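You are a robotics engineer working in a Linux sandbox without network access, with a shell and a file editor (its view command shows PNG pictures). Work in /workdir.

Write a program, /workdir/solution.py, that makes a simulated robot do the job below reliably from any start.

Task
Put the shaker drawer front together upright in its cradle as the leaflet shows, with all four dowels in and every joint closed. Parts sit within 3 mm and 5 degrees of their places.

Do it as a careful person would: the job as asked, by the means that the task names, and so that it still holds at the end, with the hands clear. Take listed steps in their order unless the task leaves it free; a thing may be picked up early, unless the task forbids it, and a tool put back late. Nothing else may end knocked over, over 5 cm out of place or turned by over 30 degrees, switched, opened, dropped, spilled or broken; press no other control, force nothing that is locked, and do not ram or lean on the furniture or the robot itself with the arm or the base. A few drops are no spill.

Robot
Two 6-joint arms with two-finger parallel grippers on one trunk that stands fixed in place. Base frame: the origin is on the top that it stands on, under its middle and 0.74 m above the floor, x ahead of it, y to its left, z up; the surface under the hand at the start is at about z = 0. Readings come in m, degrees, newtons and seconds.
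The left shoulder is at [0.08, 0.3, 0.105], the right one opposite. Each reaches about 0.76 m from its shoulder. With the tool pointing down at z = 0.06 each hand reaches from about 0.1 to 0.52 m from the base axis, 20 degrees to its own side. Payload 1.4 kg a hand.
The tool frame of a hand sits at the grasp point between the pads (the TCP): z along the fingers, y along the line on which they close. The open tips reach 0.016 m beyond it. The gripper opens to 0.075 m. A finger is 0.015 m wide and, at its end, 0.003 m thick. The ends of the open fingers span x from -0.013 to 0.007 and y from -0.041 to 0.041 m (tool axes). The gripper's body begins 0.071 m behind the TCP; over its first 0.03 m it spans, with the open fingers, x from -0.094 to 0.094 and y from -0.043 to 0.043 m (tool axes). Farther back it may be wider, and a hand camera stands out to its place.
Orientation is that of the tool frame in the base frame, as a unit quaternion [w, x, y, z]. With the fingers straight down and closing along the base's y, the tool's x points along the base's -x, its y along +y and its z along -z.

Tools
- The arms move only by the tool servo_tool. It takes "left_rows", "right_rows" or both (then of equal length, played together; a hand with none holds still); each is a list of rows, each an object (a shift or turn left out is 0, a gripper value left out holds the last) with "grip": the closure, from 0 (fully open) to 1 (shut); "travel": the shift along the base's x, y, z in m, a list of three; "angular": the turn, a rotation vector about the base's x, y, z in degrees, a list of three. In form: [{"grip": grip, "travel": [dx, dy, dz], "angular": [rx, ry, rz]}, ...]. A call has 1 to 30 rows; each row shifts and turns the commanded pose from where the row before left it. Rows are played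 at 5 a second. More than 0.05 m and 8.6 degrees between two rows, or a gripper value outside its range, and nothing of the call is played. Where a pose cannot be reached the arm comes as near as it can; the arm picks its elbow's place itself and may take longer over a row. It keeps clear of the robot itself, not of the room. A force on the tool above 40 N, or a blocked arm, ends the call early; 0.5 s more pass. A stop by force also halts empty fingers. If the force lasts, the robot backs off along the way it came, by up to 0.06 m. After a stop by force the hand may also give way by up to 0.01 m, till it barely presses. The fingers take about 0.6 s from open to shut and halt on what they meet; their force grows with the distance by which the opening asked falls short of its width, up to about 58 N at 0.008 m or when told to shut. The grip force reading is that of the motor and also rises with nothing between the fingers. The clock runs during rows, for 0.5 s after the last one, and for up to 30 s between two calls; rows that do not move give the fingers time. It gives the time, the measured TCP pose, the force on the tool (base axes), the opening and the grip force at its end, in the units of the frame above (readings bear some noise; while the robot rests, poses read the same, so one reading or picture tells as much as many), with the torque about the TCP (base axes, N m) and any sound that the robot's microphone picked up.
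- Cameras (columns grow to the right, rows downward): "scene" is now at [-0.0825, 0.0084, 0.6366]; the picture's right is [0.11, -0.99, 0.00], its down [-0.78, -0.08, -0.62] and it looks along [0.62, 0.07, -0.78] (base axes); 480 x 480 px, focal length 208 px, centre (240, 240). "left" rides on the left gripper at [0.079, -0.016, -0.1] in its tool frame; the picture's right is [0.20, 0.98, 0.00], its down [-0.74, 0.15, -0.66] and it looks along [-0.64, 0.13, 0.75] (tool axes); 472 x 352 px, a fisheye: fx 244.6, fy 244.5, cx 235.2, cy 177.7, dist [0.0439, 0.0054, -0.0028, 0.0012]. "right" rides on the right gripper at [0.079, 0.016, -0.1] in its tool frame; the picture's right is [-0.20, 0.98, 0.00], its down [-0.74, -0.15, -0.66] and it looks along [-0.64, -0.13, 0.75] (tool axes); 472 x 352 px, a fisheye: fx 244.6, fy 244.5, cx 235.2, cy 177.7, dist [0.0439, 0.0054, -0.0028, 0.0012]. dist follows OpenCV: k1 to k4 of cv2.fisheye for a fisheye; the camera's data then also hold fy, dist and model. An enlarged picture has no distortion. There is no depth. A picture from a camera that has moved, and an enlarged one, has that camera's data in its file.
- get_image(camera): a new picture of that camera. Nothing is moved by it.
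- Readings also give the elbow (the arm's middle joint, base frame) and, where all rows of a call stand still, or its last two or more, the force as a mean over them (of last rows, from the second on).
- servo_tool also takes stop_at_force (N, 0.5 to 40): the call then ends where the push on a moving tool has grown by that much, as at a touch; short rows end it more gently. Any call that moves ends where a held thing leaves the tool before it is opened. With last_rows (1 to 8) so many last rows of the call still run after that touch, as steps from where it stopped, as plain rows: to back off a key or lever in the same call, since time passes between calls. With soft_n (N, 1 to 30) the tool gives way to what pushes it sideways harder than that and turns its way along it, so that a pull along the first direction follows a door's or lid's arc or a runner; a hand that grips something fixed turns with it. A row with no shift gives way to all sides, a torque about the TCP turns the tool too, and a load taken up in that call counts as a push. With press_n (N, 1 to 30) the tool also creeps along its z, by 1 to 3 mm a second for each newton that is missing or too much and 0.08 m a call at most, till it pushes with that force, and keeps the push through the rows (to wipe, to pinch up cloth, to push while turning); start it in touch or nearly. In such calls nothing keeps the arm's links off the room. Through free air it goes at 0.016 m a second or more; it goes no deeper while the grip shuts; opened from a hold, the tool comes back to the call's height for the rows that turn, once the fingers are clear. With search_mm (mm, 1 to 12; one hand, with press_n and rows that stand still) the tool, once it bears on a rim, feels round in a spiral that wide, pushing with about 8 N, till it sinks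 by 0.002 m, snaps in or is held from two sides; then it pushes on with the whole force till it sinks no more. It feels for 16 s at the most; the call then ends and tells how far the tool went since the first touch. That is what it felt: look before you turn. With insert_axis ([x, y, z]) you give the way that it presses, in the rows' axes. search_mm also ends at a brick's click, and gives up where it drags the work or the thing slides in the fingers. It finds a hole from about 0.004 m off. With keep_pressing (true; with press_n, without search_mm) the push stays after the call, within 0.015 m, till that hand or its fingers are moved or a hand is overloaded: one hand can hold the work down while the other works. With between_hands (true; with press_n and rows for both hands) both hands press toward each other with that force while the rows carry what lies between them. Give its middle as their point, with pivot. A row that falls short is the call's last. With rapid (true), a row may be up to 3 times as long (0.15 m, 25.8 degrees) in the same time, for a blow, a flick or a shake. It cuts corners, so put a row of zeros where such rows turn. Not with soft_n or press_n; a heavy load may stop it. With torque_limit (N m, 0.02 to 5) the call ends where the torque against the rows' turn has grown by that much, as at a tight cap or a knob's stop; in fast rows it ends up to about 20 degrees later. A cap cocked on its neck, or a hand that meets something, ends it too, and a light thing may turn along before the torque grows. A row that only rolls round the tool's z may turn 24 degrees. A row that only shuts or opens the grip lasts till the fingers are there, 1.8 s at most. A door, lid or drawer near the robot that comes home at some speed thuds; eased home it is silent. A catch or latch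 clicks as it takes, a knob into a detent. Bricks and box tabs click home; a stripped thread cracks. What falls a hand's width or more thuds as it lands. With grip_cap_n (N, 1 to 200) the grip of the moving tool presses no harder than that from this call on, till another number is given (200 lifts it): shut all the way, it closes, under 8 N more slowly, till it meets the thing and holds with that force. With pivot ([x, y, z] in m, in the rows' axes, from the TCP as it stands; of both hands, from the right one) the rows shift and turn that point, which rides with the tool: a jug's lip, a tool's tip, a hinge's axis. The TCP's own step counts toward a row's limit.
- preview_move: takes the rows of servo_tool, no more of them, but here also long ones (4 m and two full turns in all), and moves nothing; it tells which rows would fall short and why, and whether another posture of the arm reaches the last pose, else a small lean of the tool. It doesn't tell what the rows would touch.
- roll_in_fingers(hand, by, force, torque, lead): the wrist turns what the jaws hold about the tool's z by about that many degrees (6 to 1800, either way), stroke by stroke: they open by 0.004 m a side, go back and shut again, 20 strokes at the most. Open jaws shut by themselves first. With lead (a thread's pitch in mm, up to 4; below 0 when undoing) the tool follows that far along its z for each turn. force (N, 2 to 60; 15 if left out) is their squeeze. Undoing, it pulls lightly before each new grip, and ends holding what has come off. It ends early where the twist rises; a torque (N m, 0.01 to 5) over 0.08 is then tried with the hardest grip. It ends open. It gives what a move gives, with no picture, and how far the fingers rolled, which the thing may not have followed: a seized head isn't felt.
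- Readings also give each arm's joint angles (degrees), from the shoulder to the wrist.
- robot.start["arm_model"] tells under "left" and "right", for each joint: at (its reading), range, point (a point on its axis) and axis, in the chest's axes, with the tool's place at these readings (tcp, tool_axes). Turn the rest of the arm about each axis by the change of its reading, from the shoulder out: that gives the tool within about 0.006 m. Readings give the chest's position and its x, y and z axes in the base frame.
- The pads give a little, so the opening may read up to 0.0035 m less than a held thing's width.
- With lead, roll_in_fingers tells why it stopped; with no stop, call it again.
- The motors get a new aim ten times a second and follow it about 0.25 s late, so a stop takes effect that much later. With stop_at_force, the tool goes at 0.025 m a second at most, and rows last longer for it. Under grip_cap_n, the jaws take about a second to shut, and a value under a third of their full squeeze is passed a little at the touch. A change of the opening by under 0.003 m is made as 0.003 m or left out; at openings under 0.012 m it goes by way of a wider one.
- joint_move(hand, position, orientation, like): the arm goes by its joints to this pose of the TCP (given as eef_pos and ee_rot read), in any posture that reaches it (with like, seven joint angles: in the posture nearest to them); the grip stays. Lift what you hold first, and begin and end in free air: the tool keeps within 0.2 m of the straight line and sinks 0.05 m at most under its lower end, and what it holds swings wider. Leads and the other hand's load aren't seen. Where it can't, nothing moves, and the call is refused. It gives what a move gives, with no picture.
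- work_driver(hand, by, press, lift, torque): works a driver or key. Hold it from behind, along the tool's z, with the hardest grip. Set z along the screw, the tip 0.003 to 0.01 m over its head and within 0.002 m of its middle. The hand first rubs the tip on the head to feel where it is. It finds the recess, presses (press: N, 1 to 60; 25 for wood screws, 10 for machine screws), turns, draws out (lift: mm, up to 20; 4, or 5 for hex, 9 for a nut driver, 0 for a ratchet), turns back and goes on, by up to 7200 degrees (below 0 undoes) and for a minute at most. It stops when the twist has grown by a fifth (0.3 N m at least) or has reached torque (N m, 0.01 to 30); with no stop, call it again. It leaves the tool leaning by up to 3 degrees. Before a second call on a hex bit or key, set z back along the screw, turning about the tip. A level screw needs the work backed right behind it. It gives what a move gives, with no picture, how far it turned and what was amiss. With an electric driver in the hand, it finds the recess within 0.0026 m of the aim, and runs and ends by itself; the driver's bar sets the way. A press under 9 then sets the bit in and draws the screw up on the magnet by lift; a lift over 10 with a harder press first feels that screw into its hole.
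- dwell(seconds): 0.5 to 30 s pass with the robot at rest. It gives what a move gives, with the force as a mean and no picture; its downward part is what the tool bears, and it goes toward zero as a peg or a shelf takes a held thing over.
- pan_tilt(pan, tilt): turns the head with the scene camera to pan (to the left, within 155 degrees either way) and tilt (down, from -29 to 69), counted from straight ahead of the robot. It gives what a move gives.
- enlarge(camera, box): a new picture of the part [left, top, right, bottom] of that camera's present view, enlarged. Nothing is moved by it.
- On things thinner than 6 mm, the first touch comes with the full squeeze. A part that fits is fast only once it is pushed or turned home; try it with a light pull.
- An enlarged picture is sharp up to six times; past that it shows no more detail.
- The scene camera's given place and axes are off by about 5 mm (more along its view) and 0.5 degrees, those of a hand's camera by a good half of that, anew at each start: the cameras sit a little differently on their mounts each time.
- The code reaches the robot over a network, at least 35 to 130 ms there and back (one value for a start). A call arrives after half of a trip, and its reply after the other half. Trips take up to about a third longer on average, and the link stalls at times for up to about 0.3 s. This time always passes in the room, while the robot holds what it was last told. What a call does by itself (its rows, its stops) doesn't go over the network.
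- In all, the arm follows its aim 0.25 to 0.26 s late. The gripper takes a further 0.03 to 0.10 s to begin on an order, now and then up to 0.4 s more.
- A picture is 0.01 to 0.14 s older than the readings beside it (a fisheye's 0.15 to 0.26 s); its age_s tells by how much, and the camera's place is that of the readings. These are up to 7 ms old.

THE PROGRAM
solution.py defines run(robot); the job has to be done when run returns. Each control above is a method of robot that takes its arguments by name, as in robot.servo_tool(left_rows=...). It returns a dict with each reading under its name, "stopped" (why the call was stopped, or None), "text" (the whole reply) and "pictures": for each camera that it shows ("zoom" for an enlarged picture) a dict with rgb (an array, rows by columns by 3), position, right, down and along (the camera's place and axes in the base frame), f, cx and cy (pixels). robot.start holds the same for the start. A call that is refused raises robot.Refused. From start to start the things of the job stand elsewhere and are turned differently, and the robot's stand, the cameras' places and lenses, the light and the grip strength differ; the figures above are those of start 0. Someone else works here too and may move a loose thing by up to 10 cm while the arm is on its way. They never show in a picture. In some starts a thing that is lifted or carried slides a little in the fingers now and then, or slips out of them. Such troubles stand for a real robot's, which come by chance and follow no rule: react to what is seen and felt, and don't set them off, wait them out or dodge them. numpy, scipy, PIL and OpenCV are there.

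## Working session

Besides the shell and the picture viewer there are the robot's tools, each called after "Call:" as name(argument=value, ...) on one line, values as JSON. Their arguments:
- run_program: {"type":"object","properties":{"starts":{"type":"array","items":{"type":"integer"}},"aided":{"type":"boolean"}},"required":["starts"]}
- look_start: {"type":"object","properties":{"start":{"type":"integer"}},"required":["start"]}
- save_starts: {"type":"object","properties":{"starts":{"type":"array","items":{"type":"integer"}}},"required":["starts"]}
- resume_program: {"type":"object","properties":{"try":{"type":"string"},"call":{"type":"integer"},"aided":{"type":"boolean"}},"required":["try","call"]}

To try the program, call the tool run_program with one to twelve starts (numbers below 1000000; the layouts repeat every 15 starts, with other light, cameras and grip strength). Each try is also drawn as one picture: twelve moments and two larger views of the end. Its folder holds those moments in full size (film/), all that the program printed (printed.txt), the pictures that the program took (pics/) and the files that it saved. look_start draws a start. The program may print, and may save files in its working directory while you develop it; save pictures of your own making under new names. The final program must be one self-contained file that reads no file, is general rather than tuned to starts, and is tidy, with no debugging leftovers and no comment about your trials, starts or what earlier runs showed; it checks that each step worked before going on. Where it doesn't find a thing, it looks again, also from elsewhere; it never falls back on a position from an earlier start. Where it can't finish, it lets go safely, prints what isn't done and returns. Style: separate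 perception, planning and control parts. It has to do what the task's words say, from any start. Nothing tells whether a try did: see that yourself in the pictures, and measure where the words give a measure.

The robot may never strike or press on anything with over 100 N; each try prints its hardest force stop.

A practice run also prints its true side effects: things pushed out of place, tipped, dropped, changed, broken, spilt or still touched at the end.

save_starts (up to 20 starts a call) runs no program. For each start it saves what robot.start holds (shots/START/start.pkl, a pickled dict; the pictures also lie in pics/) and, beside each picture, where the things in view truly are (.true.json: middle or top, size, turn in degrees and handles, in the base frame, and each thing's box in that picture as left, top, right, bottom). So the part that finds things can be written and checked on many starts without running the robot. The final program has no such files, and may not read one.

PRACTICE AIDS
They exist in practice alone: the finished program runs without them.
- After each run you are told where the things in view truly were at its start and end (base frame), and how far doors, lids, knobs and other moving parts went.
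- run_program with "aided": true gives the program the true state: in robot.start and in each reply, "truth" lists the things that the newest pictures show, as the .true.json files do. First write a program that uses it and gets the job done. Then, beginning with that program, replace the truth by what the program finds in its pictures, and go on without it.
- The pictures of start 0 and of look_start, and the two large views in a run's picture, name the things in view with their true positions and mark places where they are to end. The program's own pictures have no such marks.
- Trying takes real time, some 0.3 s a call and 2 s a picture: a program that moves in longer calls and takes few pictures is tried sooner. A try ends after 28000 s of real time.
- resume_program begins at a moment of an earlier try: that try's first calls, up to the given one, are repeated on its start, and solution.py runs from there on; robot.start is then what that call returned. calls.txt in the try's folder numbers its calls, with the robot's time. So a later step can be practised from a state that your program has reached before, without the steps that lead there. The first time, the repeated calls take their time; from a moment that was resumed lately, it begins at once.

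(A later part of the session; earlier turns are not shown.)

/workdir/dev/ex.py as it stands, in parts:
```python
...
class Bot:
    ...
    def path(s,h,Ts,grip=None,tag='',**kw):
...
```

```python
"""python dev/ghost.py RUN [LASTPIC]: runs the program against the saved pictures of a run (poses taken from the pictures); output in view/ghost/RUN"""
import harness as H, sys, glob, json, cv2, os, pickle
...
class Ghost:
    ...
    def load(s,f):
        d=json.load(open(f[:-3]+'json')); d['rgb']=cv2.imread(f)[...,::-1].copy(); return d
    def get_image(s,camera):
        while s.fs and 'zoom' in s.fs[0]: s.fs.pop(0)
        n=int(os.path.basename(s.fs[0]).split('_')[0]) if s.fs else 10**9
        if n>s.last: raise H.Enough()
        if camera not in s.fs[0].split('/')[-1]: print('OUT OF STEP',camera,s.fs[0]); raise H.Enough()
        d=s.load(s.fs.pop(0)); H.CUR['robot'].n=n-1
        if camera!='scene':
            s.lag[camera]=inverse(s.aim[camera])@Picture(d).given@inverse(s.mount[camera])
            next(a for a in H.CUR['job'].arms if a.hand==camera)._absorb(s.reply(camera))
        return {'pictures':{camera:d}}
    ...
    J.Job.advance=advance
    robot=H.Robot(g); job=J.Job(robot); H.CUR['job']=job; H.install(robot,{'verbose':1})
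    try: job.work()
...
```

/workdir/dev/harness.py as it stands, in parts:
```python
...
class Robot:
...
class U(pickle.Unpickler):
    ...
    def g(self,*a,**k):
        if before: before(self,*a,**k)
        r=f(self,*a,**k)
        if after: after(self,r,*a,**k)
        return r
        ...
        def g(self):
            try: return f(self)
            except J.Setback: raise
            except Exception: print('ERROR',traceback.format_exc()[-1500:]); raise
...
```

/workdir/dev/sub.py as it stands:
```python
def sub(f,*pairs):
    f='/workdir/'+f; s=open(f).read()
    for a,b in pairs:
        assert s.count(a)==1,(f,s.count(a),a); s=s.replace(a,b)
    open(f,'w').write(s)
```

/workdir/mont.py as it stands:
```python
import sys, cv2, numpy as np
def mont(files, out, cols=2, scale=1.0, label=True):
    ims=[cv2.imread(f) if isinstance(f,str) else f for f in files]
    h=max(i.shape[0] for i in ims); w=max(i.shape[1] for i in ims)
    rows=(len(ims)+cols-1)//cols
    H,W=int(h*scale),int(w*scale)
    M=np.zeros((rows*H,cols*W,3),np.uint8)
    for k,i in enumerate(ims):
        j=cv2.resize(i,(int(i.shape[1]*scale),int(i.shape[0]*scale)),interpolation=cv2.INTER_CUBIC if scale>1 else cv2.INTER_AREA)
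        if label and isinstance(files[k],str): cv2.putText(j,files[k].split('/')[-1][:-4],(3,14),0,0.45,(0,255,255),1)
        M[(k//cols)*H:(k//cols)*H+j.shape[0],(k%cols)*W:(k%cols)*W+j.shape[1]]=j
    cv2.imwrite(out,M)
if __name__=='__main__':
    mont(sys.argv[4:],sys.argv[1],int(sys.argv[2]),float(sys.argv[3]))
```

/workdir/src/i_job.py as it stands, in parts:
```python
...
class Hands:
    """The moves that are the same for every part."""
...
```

```bash
cd /workdir && PYTHONPATH=dev:$PYTHONPATH python - <<'E'
from sub import sub
sub('dev/ghost.py',("""        while s.fs and 'zoom' in s.fs[0]: s.fs.pop(0)
""","""        while s.fs and ('zoom' in s.fs[0] or camera=='scene' and 'scene' not in s.fs[0]): s.fs.pop(0)
        if s.fs and camera!='scene' and 'scene' in s.fs[0]: s.fs=s.again; print('repeat')
        s.again=list(s.fs)
"""),
("    robot=H.Robot(g);","""    def last_picture(*a):
        i=next(i for i,f in enumerate(g.fs) if 'scene' in f); j=[k for k in range(i) if 'zoom' not in g.fs[k]]
        if j: del g.fs[:j[-1]]
    sit=J.Hands.let_go
    def let_go(s,arm,part,*a):
        sit(s,arm,part,*a)
        if isinstance(part.frame,Seating): last_picture()
    J.Hands.let_go=let_go
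    robot=H.Robot(g);"""))
E
export PYTHONPATH=dev:$PYTHONPATH; timeout 570 python -u dev/ghost.py 034_start117 340 > view/g117.txt 2>&1 &
timeout 570 python -u dev/ghost.py 034_start116 620 > view/g116.txt 2>&1; wait; grep -v "^steer" view/g117.txt | sed -n '52,$p' | cut -c1-230; tail -n 5 view/g116.txt
```

```text
look [ -0.5   0.8 -19.5] h [-0.1 -0.1] lean [-0.1 -0.   0.3] F [0 0 0]
  [146] fit tool 0.9mm 0.30° ?dowel:0.27 | lea:0.98/55 cra:0.89/94 rai:0.97/156 sti:0.98/40 sti:0.82/10 mun:0.92/11 sti:0.94/33
left [ 0.8  0.6 20.   1.  -1.   0.9]
@146 stock
  moved dowel [-1.5 -0.4 -2.4 -0.6  0.2  0. ]
  [157] fit | lea:0.78/222 cra:0.95/283 rai:0.98/89 rai:0.98/265 sti:0.96/22 pan:0.98/48 dow:0.98/51 sti:0.88/16 mun:0.88/16 sti:0.96/22 pan:0.96/25 pan:0.79/37 dow:0.53/37
stock  rail[-0.1  0.1  0.4 -0.2  0.1  0. ] dowel[-0.8  0.2 17.9  0.2 -0.8  0.9]
Fitting the second lower dowel.
== second lower dowel right 1.06 [ 0.   0.  15.5] 165 0.0095
  moved leaflet [ 2.7  0.1 -3.  -0.   0.1 -0.2]
  [161] fit tool 3.8mm 1.47° | lea:0.57/20 cra:0.74/60 rai:0.88/155 rai:0.88/24 pan:0.99/71 dow:0.93/143 pan:0.78/44 dow:0.78/39 dow:0.78/40 dow:0.76/41
  moved panel [ 0.3  1.3 -2.4 -0.1  0.3 -1. ]
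  [165] fit tool 1.3mm 0.29° | cra:0.75/31 rai:0.90/38 pan:0.97/36 dow:0.99/144 pan:0.88/15 dow:0.65/16 dow:0.89/74 dow:0.83/11
shut 0.0083 [0 0 0] 0
  [173] fit tool 0.9mm 0.27° | cra:0.79/32 rai:0.74/37 pan:0.96/23 dow:0.94/78 dow:0.88/16 dow*:0.79/23 dow:0.92/11
  [177] fit tool 3.1mm 0.47° | lea:0.81/15 cra:0.75/172 rai:0.98/205 pan:0.98/53 dow:0.88/59 pan:0.91/22 pan:0.56/15 dow:0.67/14 dow*:0.96/48
  [183] fit tool 2.3mm 0.31° | lea:0.81/20 cra:0.78/183 rai:0.97/157 pan:0.96/49 dow:0.95/56 pan:0.93/27 dow*:0.95/85
look [ 0.3 -0.1  5.9] h [25.2 25.3] lean [ -0.6  -0.9 -79.6] F [0 0 0]
hop 0 0
  [188] fit tool 1.7mm 0.22° | lea:0.85/19 cra:0.81/179 rai:0.97/161 pan:0.98/49 dow:0.95/56 pan:0.89/26 dow*:0.92/85
look [0.2 0.1 3.2] h [22.6 22.8] lean [ -0.7  -1.  -79.6] F [0 0 0]
down [-0.2  0.6 -5.1] h [14.4 14.5] lean [ -0.7  -1.  -79.6] F [0 0 0]
@189 entered
push 13 F [0 0 0] off [-13.1  -6.1 -29.2]
  [193] fit tool 2.9mm 0.47° | lea:0.88/15 cra:0.82/174 rai:0.98/177 pan:0.98/48 dow:0.96/56 pan:0.88/25 dow*:0.78/62
look [ 0.1  0.  -2.4] h [17.1 17.2] lean [ -0.7  -0.7 -79.6] F [0 0 0]
push 19 F [0 0 0] off [-7.2 -1.7  4.2]
  [198] fit tool 1.2mm 0.19° | lea:0.94/17 cra:0.89/168 rai:0.99/177 pan:0.98/47 dow:0.98/56 pan:0.96/23 dow*:0.83/65
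look [-0.2  0.1 -2.1] h [17.5 17.3] lean [ -0.1   1.2 -79.3] F [0 0 0]
push 26 F [0 0 0] off [-8.9 -2.7  1.5]
  moved dowel [10.5 -1.8  5.6  0.  -0.3 -0.1]
  [202] fit tool 1.9mm 0.16° ?dowel:0.35 | lea:0.95/21 cra:0.89/140 rai:0.98/168 pan:0.94/53 dow:0.96/49 pan:0.92/25
look [ -1.2   8.9 -10.6] h [9.  8.5] lean [  2.1   2.8 -80.4] F [0 0 0]
  [214] fit tool 2.4mm 0.34° ?dowel:0.18 | cra:0.95/149 rai:0.96/163 pan:0.95/43 dow:0.98/51 pan:0.92/24 rai:0.95/18
left [-0.8  0.6 20.   1.   1.  -5. ]
@214 stock
  moved dowel [ 0.  -0.2 -4.7  0.5 -0.2  0.1]
  [224] fit ?dowel:0.44 | lea:0.89/101 cra:0.96/274 rai:0.98/89 rai:0.96/261 sti:0.96/22 pan:0.98/43 dow:0.98/52 sti:0.88/16 mun:0.88/16 sti:0.95/21 pan:0.96/25 pan:0.88/39 dow:0.68/37
stock  rail[-0.5 -0.1  0.5 -0.2  0.1  0. ] dowel[-0.9  0.2 17.9  0.1 -0.8  0.9] dowel[-0.9  0.5 15.3  1.5  0.7 -4.9]
Fitting the second lower dowel.
== second lower dowel right 1.09 [ 0.   0.  15.5] 165 0.0095
OUT OF STEP right /workdir/runs/034_start117/pics/228_left.png
end of pictures
search left ['dowel'] not found ['dowel']
  [291] fit tool 1.0mm 0.28° ?stile:0.20 ?dowel:0.24 | lea:0.54/49 rai:0.94/33 sti:0.88/24 mun:0.78/17 sti:0.90/20 dow:0.84/18
search left ['dowel'] not found ['dowel']
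OUT OF STEP right /workdir/runs/034_start116/pics/298_left.png
end of pictures
```

```bash
cd /workdir && cat > dev/sheet.py <<'E'
"""python dev/sheet.py RUN FROM TO [kinds] [cols] [scale]"""
import sys,glob,os; sys.path.insert(0,'/workdir')
from mont import mont
run=glob.glob(f'/workdir/runs/{sys.argv[1]}*')[0]; a,b=int(sys.argv[2]),int(sys.argv[3]); kinds=sys.argv[4].split(',') if len(sys.argv)>4 else ['left','right']
fs=sorted(glob.glob(run+'/pics/*.png'),key=lambda f:int(os.path.basename(f).split('_')[0]))
fs=[f for f in fs if a<=int(os.path.basename(f).split('_')[0])<=b and os.path.basename(f)[:-4].split('_')[1] in kinds]
mont(fs,'/workdir/view/a.jpg',int(sys.argv[5]) if len(sys.argv)>5 else 4,float(sys.argv[6]) if len(sys.argv)>6 else .7); print(len(fs))
E
P=runs/034_start117/pics; python mont.py view/a.jpg 4 0.75 $P/323_zoom.png $P/330_zoom.png $P/341_zoom.png $P/425_left.png $P/431_left.png $P/438_left.png $P/443_left.png $P/450_left.png $P/466_right.png $P/476_right.png $P/487_right.png $P/515_left.png $P/547_left.png $P/596_right.png $P/657_right.png $P/672_right.png
```

```text
(no output)
```

View /workdir/view/a.jpg

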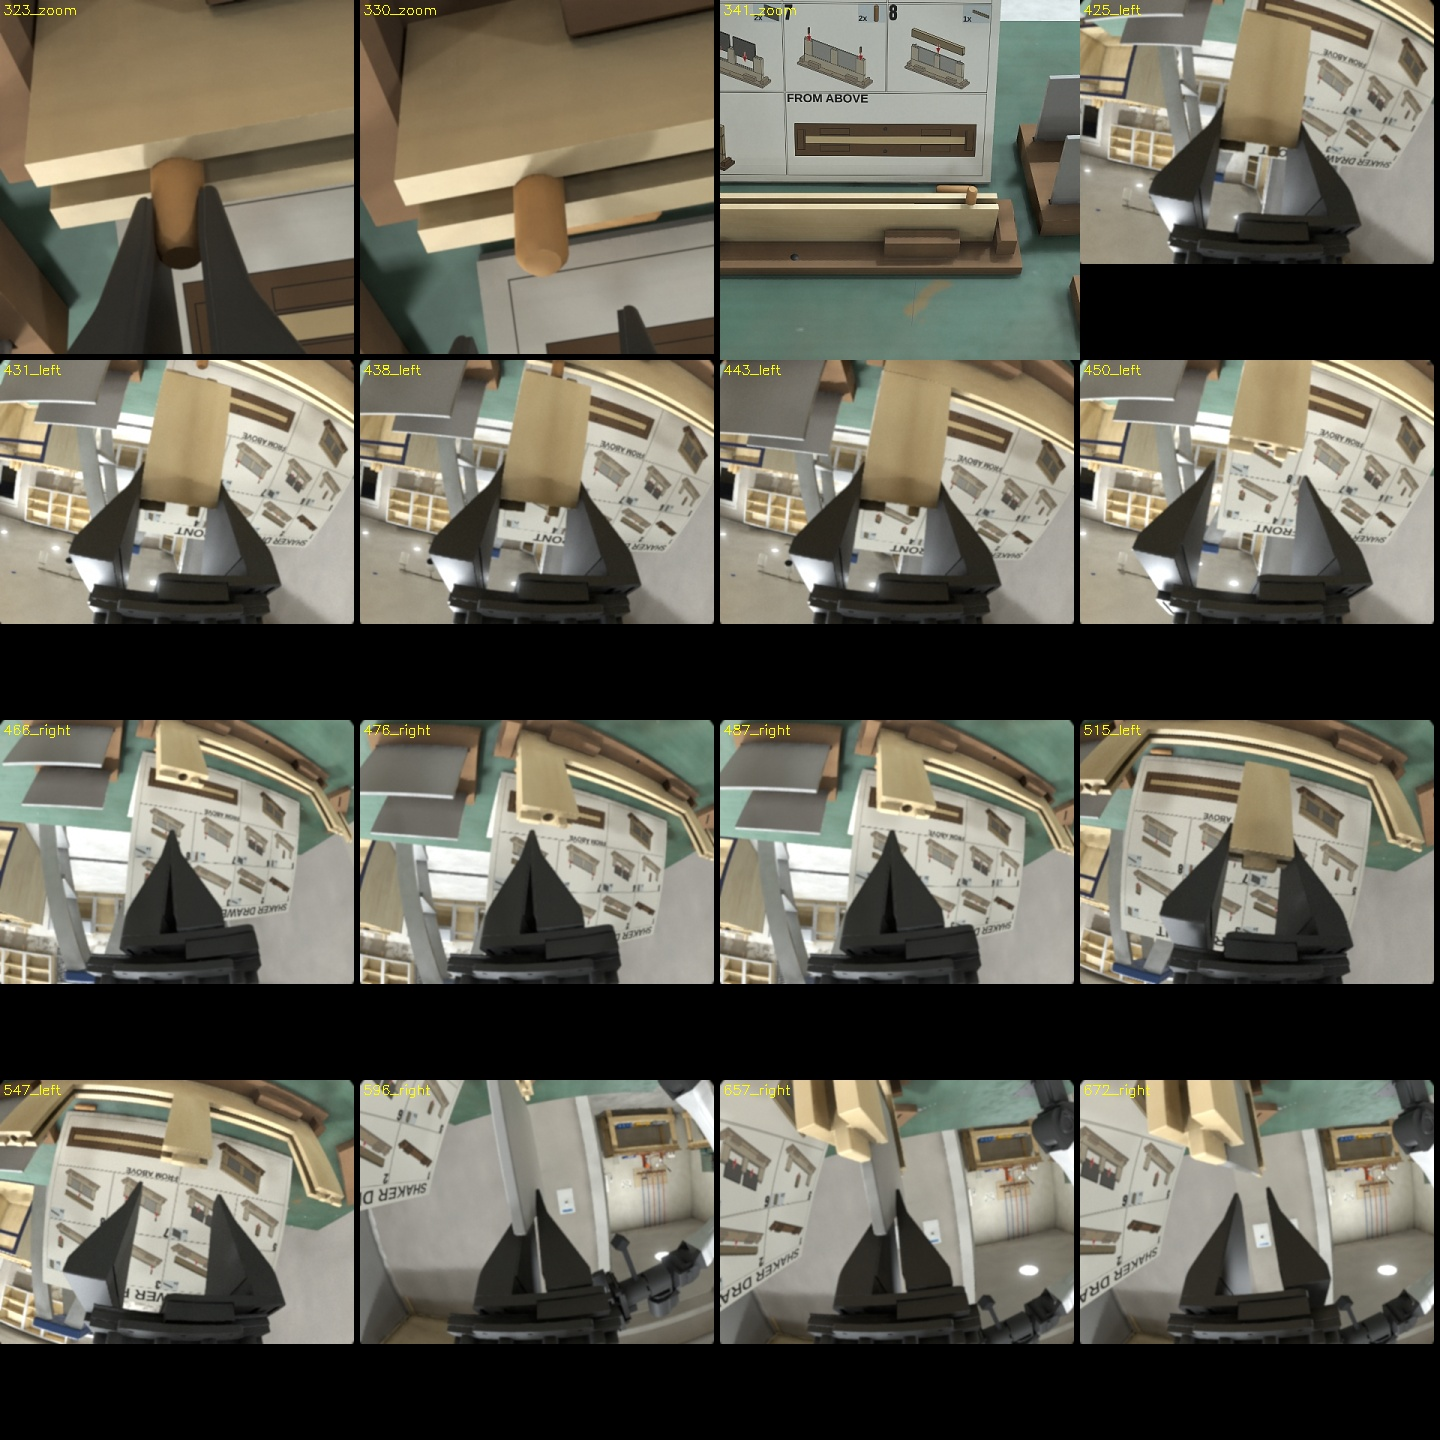

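```bash
cd /workdir && python - <<'E'
import glob,os,json,numpy as np,sys
from mont import mont
def heads(run,a,b):
    fs=sorted(glob.glob(run+'/pics/*_zoom.png'),key=lambda f:int(os.path.basename(f).split('_')[0]))
    return [f for f in fs if a<=int(os.path.basename(f).split('_')[0])<=b and json.load(open(f[:-3]+'json'))['position'][0]<0]
fs=heads('runs/034_start117',556,690); print([os.path.basename(f)[:3] for f in fs])
mont([f for f in fs if not 677<=int(os.path.basename(f)[:3])<=682][:24],'view/a.jpg',6,.52)
E
```

```text
['556', '557', '558', '559', '563', '583', '597', '602', '611', '618', '625', '630', '638', '647', '652', '655', '659', '663', '667', '674', '677', '678', '679', '680', '681', '682', '683', '684', '685']
```

View /workdir/view/a.jpg

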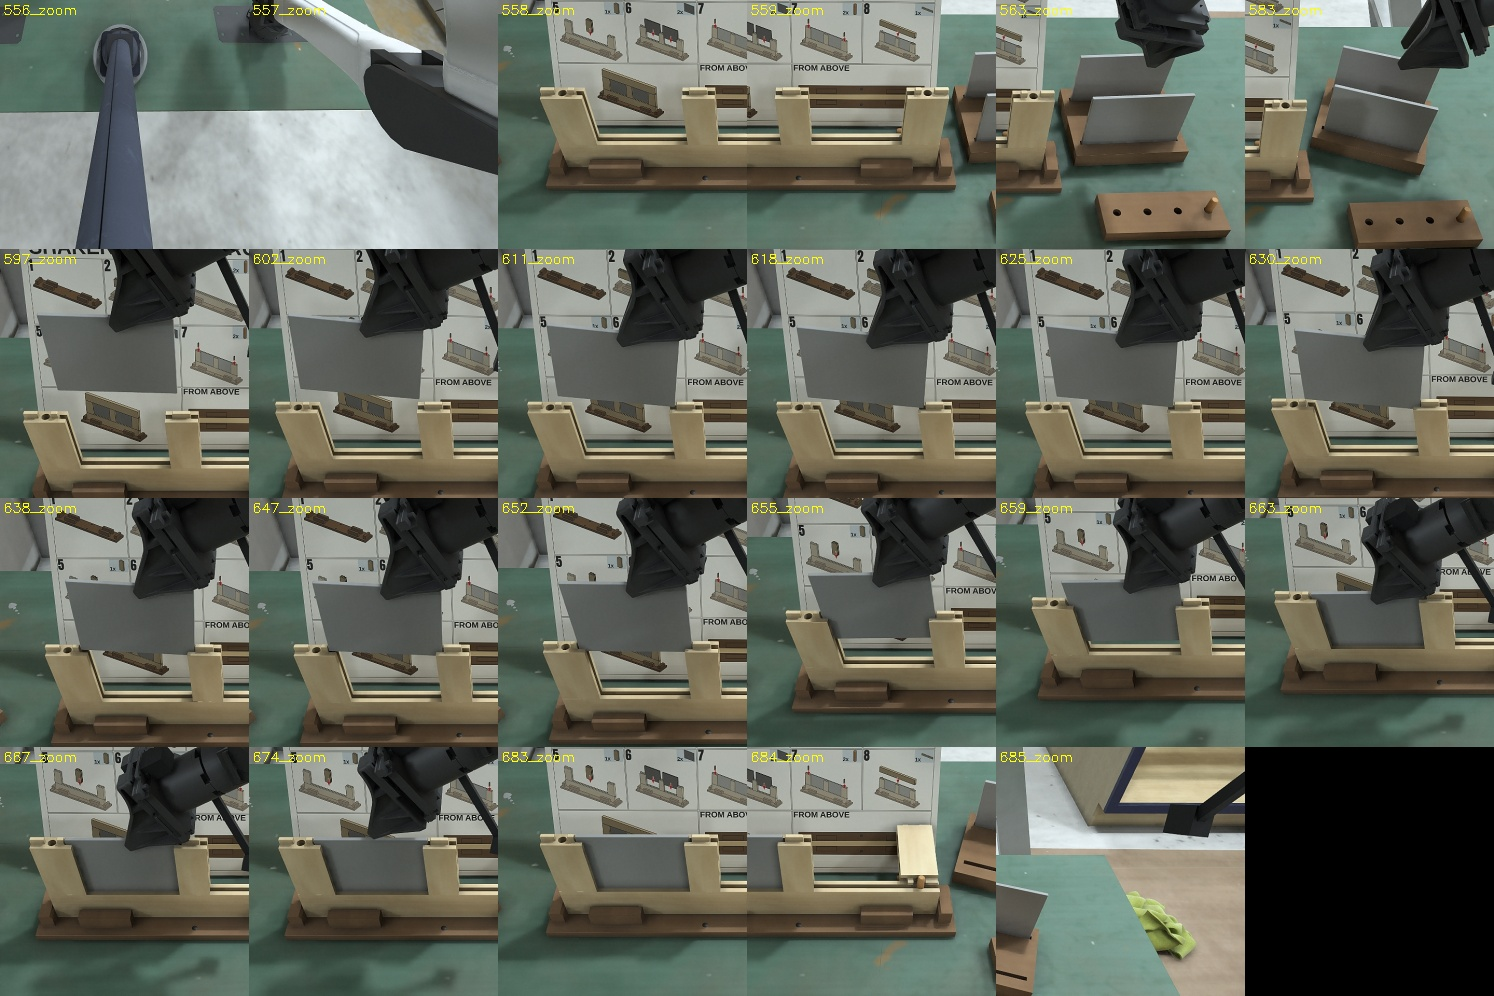

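```bash
cd /workdir && ls runs/034_start117/film; python - <<'E'
import cv2,glob
from mont import mont
P='runs/034_start117/'
f=sorted(glob.glob(P+'film/*'))
im=cv2.imread(f[7]); print(im.shape)
mont([cv2.resize(im[140:320,160:400],None,fx=3,fy=3,interpolation=cv2.INTER_CUBIC),cv2.resize(cv2.imread(P+'pics/582_right.png'),None,fx=1.5,fy=1.5),cv2.resize(cv2.imread(P+'pics/585_right.png'),None,fx=1.5,fy=1.5),cv2.resize(cv2.imread(P+'pics/594_right.png'),None,fx=1.5,fy=1.5)],'view/a.jpg',2,1)
E
sed -n 535,560p runs/034_start117/calls.txt; cat src/e_space.py
```

```text
00_0s.png
01_54s.png
02_135s.png
03_265s.png
04_427s.png
05_632s.png
06_824s.png
07_980s.png
08_1158s.png
09_1201s.png
10_1232s.png
11_1263s.png
(400, 640, 3)
535 929.7 s get_image
536 933.1 s servo_tool
537 936.2 s servo_tool
538 936.3 s get_image
539 936.9 s enlarge
540 940.9 s servo_tool
541 941.0 s get_image
542 941.6 s enlarge
543 946.0 s servo_tool
544 948.1 s servo_tool
545 950.1 s servo_tool
546 952.0 s servo_tool
547 954.0 s servo_tool
548 956.6 s servo_tool
549 958.4 s servo_tool
550 958.5 s get_image
551 964.0 s servo_tool
552 964.1 s get_image
553 964.5 s enlarge
554 969.0 s servo_tool
555 971.1 s servo_tool
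556 973.1 s servo_tool
557 973.2 s get_image
558 973.4 s enlarge
559 976.6 s servo_tool
560 978.5 s servo_tool
from d_world import *
# ======================================================================================
# Planning: free space and paths through it
# ======================================================================================

PARKED = np.radians([0, -35, 95, 15, 0, 0])
LINKS = [Shape([box((-r, r), (-r, r), (-r, length + r), "robot")]) for r, length in ((42, 264), (38, 252), (45, 74))]
ARM_FOOT = Shape([box((-48, 48), (-48, 48), (0, 140), "robot"), box((-40, 40), (-100, 100), (0, 8), "robot")])
POLE = Shape([box((-25, 25), (-25, 25), (0, 700), "robot"), box((-50, 50), (-50, 50), (0, 60), "robot")])
STALK = Shape([box((-15, 70), (-22, 22), (-140, -112), "robot"), box((62, 96), (-32, 32), (-120, -83), "robot")])
NOTICED = 0.04  # clearances beyond this are all alike


def gripper_bodies(tool, opening):
    """The gripper as bodies on the tool's frame."""
    fingers = [Body("finger", FINGERS[side], tool, shift(y=side * opening / 2)) for side in SIDES]
    return fingers + [Body("palm", PALM, tool), Body("camera", STALK, tool)]


def link_bodies(chain, q):
    """The links of an arm between its foot and its gripper."""
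    return [Body("link", shape, Frame(pose(about(2, q[0]) @ about(1, pitch), place)))
            for shape, pitch, place in zip(LINKS, chain.pitches(q), chain.joints_at(q))]


def tool_spheres(opening, camera):
    """Centres and radii of spheres that cover the gripper, in the tool's axes."""
    fingers = np.vstack([FINGERS[side].skin(0.012) + [0, side * opening / 2, 0] for side in SIDES])
    palm = np.array(list(itertools.product((-75, -40, -5), (-28, 0, 28), (-85,)))) * MM
    motor = np.array([(-44, 0, z) for z in (-115, -145)]) * MM
    stalk = np.linspace(motor[1], camera, 6)[2:-1]
    groups = ((fingers, np.clip(-0.08 * fingers[:, 2], 1 * MM, 4 * MM)), (palm, 0.026), (motor, 0.038),
              (stalk, 0.013), (camera[None], 0.022))
    return np.vstack([g for g, _ in groups]), np.concatenate([np.broadcast_to(r, len(g)) for g, r in groups])


class Obstacles:
    """Bodies as sets of boxes, and perhaps the table, for telling how far spheres are from them."""

    def __init__(self, bodies, table=None):
        self.table, self.bodies = table, []
        for body in bodies:
            corners = body.corners()
            boxes = [(s.centre, s.half) for s in body.shape.solids]
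            self.bodies.append((corners.min(0), corners.max(0), inverse(body.T), *map(np.array, zip(*boxes))))

    def gaps(self, centres, radii):
        """The least gap for each row of spheres."""
        gaps = np.full(centres.shape[:2], NOTICED)
        if self.table is not None:
            beyond = np.maximum(self.table[0, 1] - centres[..., 1], centres[..., 1] - self.table[1, 1])
            gaps = np.minimum(gaps, np.minimum(centres[..., 2] + 2 * MM, 0.08 - beyond) - radii)
        flat, reach = centres.reshape(-1, 3), np.broadcast_to(radii, gaps.shape).reshape(-1)
        low, high, gaps = flat - (reach + NOTICED)[:, None], flat + (reach + NOTICED)[:, None], gaps.reshape(-1)
        lowest, highest = low.min(0), high.max(0)
        for body_low, body_high, to_body, middles, halves in self.bodies:
            if (lowest < body_high).all() and (highest > body_low).all():
                near = np.flatnonzero((low < body_high).all(1) & (high > body_low).all(1))
                out = np.abs(transform(to_body, flat[near])[:, None] - middles) - halves
                distance = np.linalg.norm(np.maximum(out, 0), axis=2) + np.minimum(out.max(2), 0)
                gaps[near] = np.minimum(gaps[near], distance.min(1) - reach[near])
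        return gaps.reshape(centres.shape[:2]).min(1)


class Space:
    """Tells how clear one arm, with its gripper and load, is of the things around it."""

    def __init__(self, chain, spheres, obstacles):
        self.chain, self.obstacles = chain, obstacles
        self.centres, self.radii = spheres

    def clearance(self, q):
        """The least gap in each of the postures q."""
        tool, joints = placed(self.chain.forward(q), self.centres), self.chain.joints_at(q)
        share = np.linspace(0, 1, 7)[:, None]
        arm = np.concatenate([joints[:, i, None] * (1 - share) + joints[:, i + 1, None] * share for i in (0, 1)], 1)
        outward = (about(2, q[:, 0]) @ about(1, q[:, 1:4].sum(1)))[:, :, 0]
        wrist = np.stack([joints[:, 3], joints[:, 3] - 0.06 * outward], 1)
        foot = np.broadcast_to(self.chain.base * np.array([[1, 1, 0.3], [1, 1, 0.8]]), (len(q), 2, 3))
        own = np.concatenate([foot, arm[:, :11]], 1)
        squares = (tool ** 2).sum(2)[:, :, None] + (own ** 2).sum(2)[:, None] - 2 * tool @ own.transpose(0, 2, 1)
        to_own = (np.sqrt(np.maximum(squares.min(2), 0)) - self.radii).min(1) - 0.048
        return np.minimum.reduce([to_own, self.obstacles.gaps(tool, self.radii),
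                                  self.obstacles.gaps(np.concatenate([arm[:, 3:], wrist], 1), 0.045)])


def joint_line(a, b, step=2 * DEG):
    return np.linspace(a, b, 2 + int(np.abs(b - a).max() / step))


class PathFinder:
    """Joint paths that keep a wide berth, except near their ends, where less may be all there is."""

    def __init__(self, space, start, goal, berth, random):
        self.space, self.chain, self.ends, self.berth = space, space.chain, np.array([start, goal]), berth
        self.end_gaps = np.minimum(space.clearance(self.ends), berth) - 3 * MM
        self.end_margins = np.minimum(self.chain.margin(self.ends), 2 * DEG) - 0.5 * DEG
        self.random = random

    def is_free(self, a, b):
        q = joint_line(a, b)
        away = np.abs(q[:, None] - self.ends).max(2)
        if (self.chain.margin(q) < self.end_margins.min()).any():
            return False
        needed = np.minimum((self.end_gaps + 0.05 * away).min(1), self.berth)
        return all((self.space.clearance(q[part]) >= needed[part]).all()
                   for part in (slice(2, None, 4), slice(None)) if len(q[part]))

    def find(self, tries=400):
        """Grows a tree of postures from either end until they meet. None if they do not."""
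        start, goal = self.ends
        if self.is_free(start, goal):
            return [start, goal]
        for via in self._raised_routes():
            route = [start, *via, goal]
            if all(self.is_free(a, b) for a, b in zip(route, route[1:])):
                return self._shortened(route)
        trees = [[(end, None)] for end in self.ends]
        for attempt in range(tries):
            near = self.ends[attempt % 2] + self.random.normal(0, 0.1 + 0.5 * self.random.random(), 6)
            tip = self._grow(trees[attempt % 2], np.clip(near, self.chain.low, self.chain.high), 25 * DEG)
            joined = tip and self._grow(trees[1 - attempt % 2], tip[0], math.inf)
            if joined:
                first, second = (tip, joined) if attempt % 2 == 0 else (joined, tip)
                return self._shortened(self._branch(first)[::-1] + self._branch(second)[1:])
        return None

    def _raised_routes(self):
        for lift in (10, 20, 35):
            yield [np.clip(q + np.radians([0, -lift, 0, 0, 0, 0]), self.chain.low, self.chain.high) for q in self.ends]

    def _grow(self, tree, toward, stride):
        parent = min(tree, key=lambda node: np.linalg.norm(node[0] - toward))
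        q = parent[0] + (toward - parent[0]) * min(1.0, stride / max(np.abs(toward - parent[0]).max(), 1e-9))
        if not self.is_free(parent[0], q):
            return None
        tree.append((q, parent))
        return tree[-1]

    @staticmethod
    def _branch(node):
        postures = []
        while node:
            postures.append(node[0])
            node = node[1]
        return postures

    def _shortened(self, route):
        kept = [0]
        while kept[-1] < len(route) - 1:
            kept.append(next(i for i in range(len(route) - 1, kept[-1], -1)
                             if i == kept[-1] + 1 or self.is_free(route[kept[-1]], route[i])))
        return [route[i] for i in kept]
```

View /workdir/view/a.jpg

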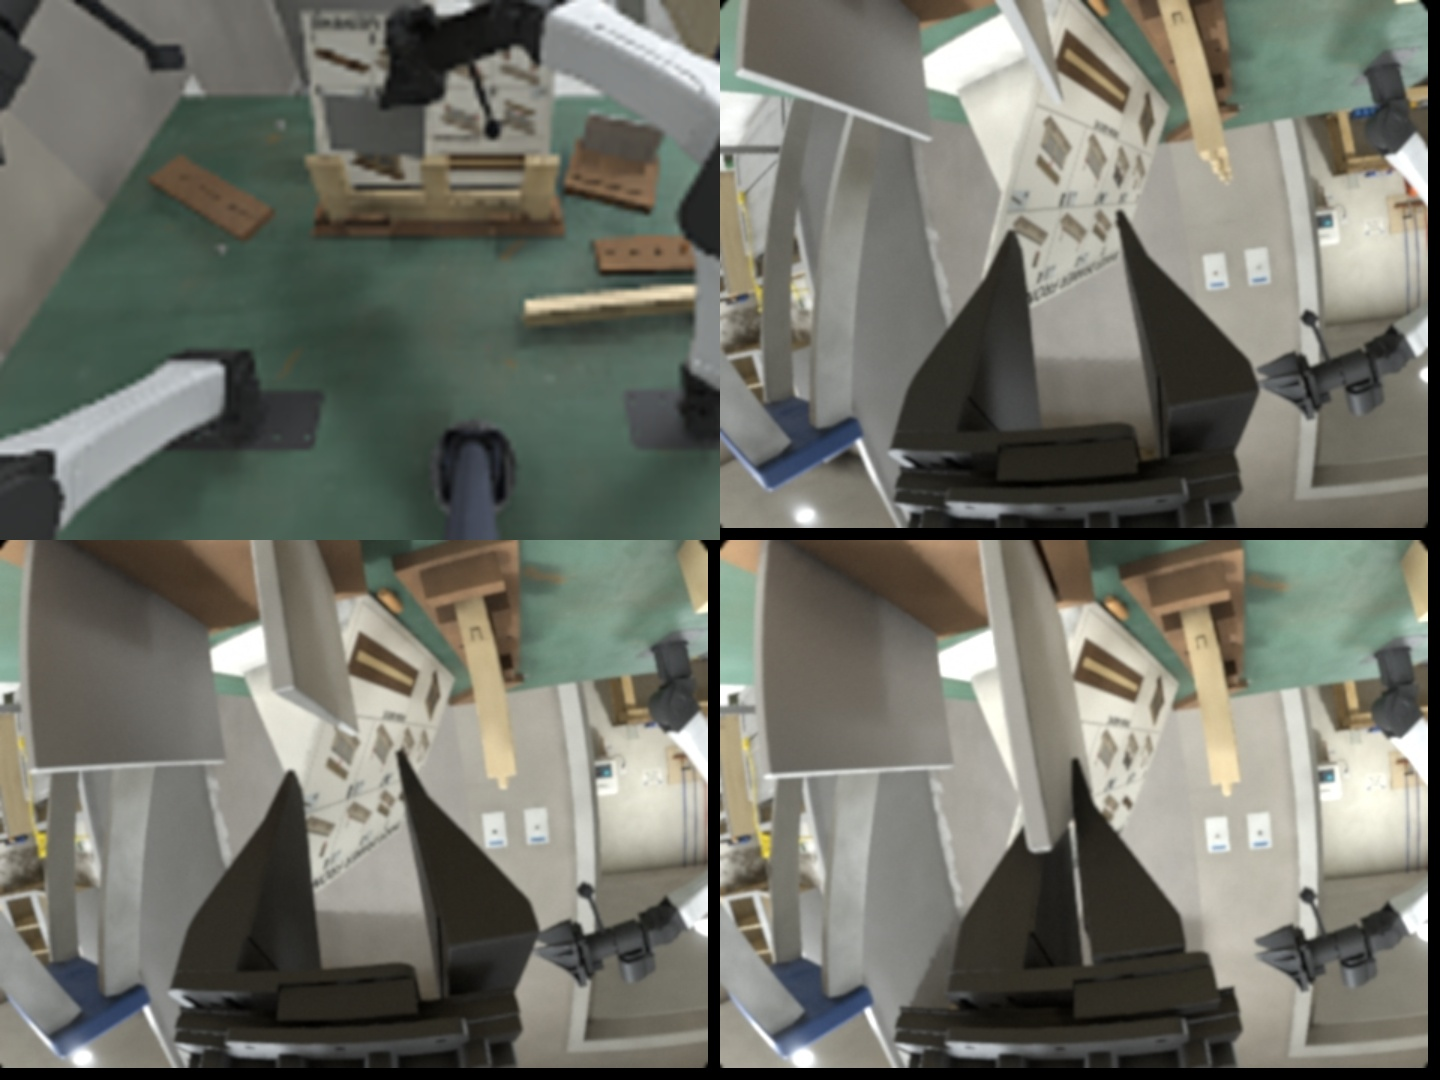

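```bash
cd /workdir && cat > dev/heads.py <<'E'
"""python dev/heads.py RUN A B [step] [cols] [scale]: the head's close-ups"""
import glob,os,json,sys; sys.path.insert(0,'/workdir')
from mont import mont
run=glob.glob(f'/workdir/runs/{sys.argv[1]}*')[0]; a,b=int(sys.argv[2]),int(sys.argv[3]); opt=sys.argv[4:]+['1','6','.52'][len(sys.argv)-4:]
num=lambda f:int(os.path.basename(f).split('_')[0])
scenes=[num(f) for f in glob.glob(run+'/pics/*_scene.png')]
fs=[f for f in sorted(glob.glob(run+'/pics/*_zoom.png'),key=num) if a<=num(f)<=b and json.load(open(f[:-3]+'json'))['position'][0]<0 and not any(0<num(f)-s<=6 for s in scenes)]
mont(fs[::int(opt[0])][:36],'/workdir/view/a.jpg',int(opt[1]),float(opt[2])); print(len(fs))
E
python dev/heads.py 034_start116 500 990 2
```

```text
66
```

View /workdir/view/a.jpg

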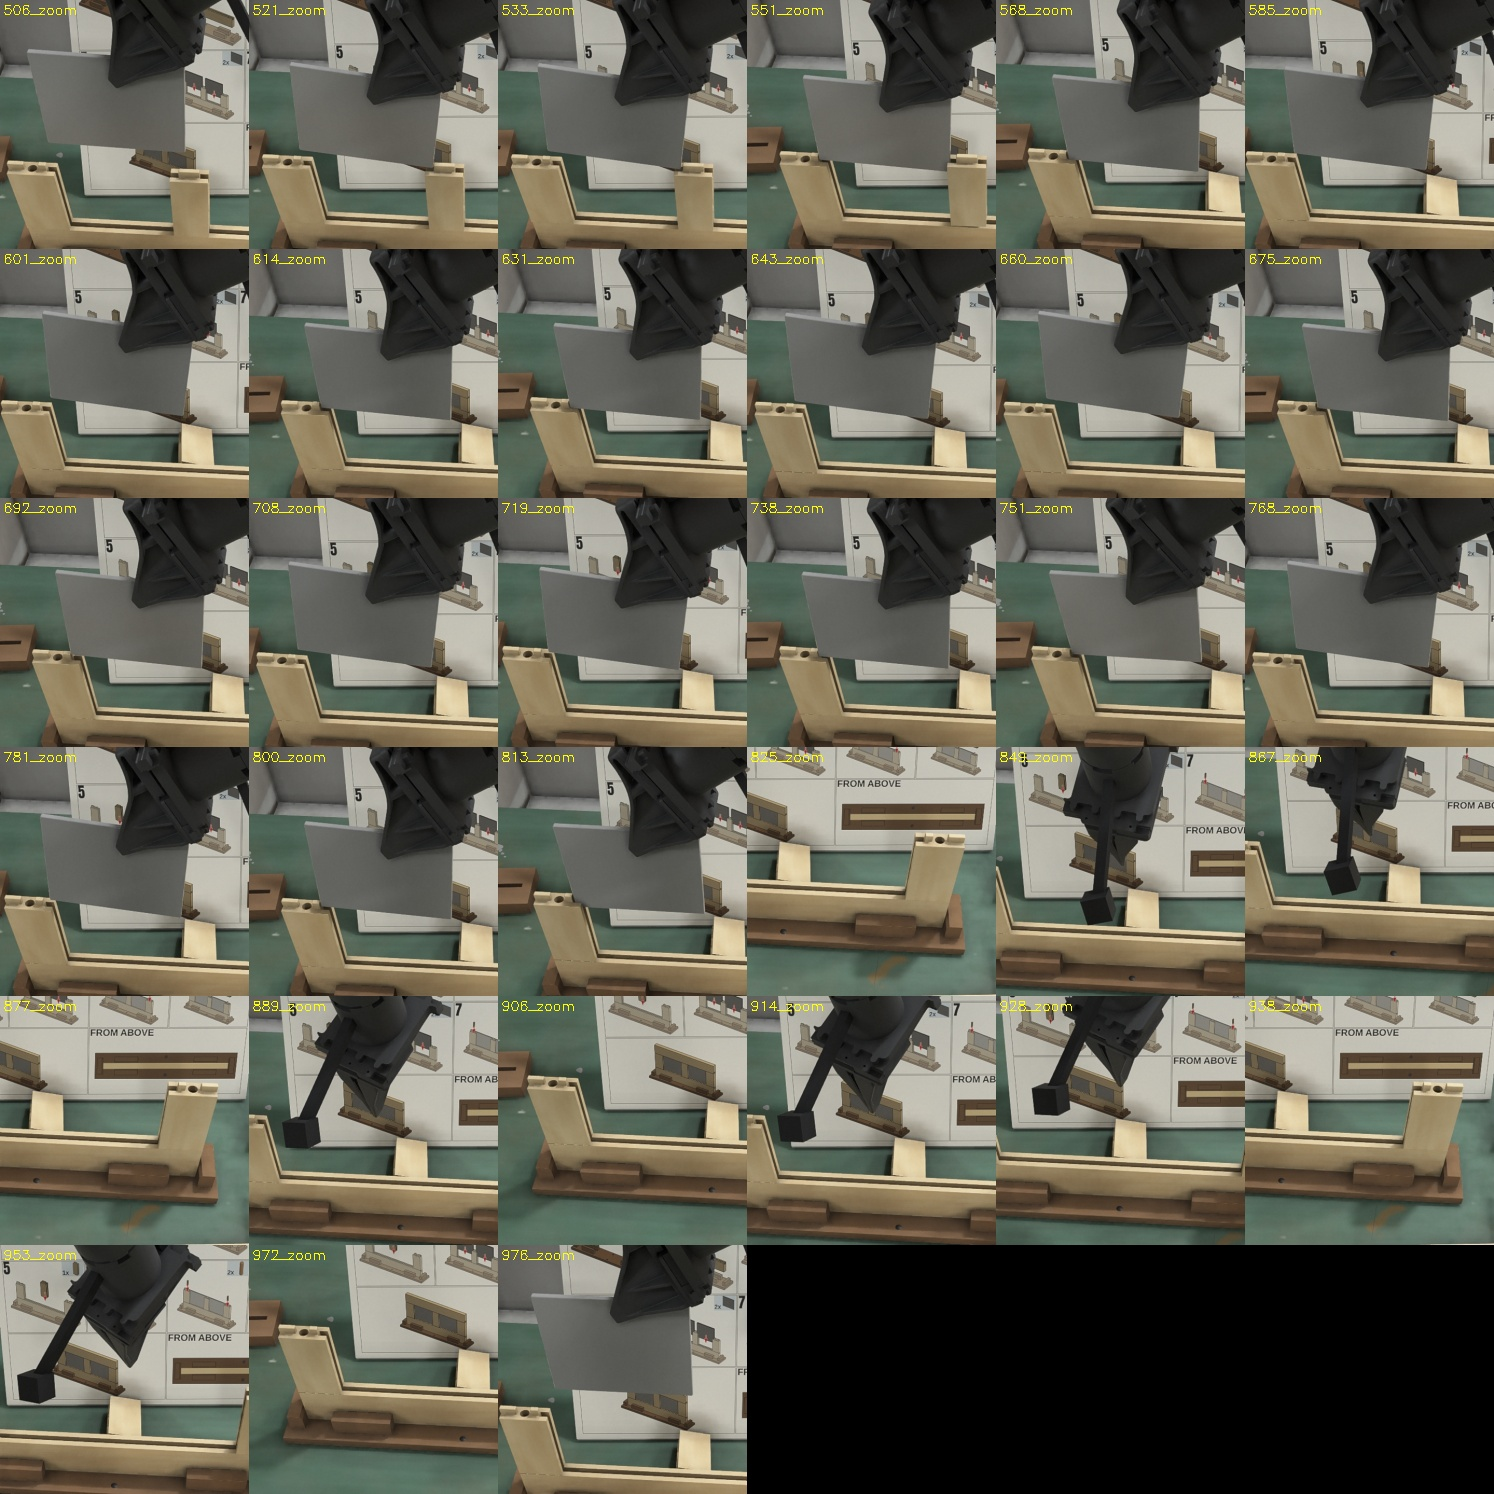

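```bash
cd /workdir && python dev/heads.py 034_start116 519 570 1 4 0.8; python - <<'E'
import json,numpy as np,glob
from scipy.spatial.transform import Rotation as R
np.set_printoptions(precision=1,suppress=True)
def P(n):
    d=json.load(open(f'/workdir/runs/034_start116/pics/{n}_right.json')); T=np.eye(4); T[:3,:3]=np.array([d['right'],d['down'],d['along']]).T; T[:3,3]=d['position']; return T
M=np.eye(4); M[:3,:3]=np.array([[-0.20, 0.98, 0.00],[-0.74, -0.15, -0.66],[-0.64, -0.13, 0.75]]).T; M[:3,3]=[.079,.016,-.1]
T0=P(531)@np.linalg.inv(M); print(T0.round(3))
for n in (505,510,519,523,531,536,549,557,566,571,583,592):
    T=P(n)@np.linalg.inv(M); print(n,(T[:3,3])*1000,np.degrees(R.from_matrix(T[:3,:3]@np.linalg.inv(T0[:3,:3])).as_rotvec()))
E
```

```text
7
[[ 0.  -1.   0.   0.4]
 [-0.4 -0.   0.9  0.1]
 [-0.9 -0.  -0.4  0.3]
 [ 0.   0.   0.   1. ]]
505 [373.4 118.5 296.6] [-5.3 -0.1 -0.2]
510 [373.  118.3 282.9] [ 0.1 -0.1  0.6]
519 [374.5 117.9 268.9] [-0.  -0.3  0.1]
523 [374.7 118.8 268.1] [-0.1 -0.2  0.1]
531 [374.4 119.  268. ] [0. 0. 0.]
536 [373.9 120.  265.4] [ 1.1 -0.8  0.3]
549 [374.7 125.5 255.6] [-3.1 -0.1 -0.1]
557 [375.3 126.2 258.9] [-2.5 -0.4 -0.4]
566 [376.6 125.1 252. ] [-3.3  0.9 -0.7]
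571 [375.7 130.3 250.1] [-6.4  0.6 -1.1]
583 [374.8 110.5 261.6] [-0.5  0.5 -0.1]
592 [374.8 107.1 266.1] [ 0.3  0.2 -0.3]
```

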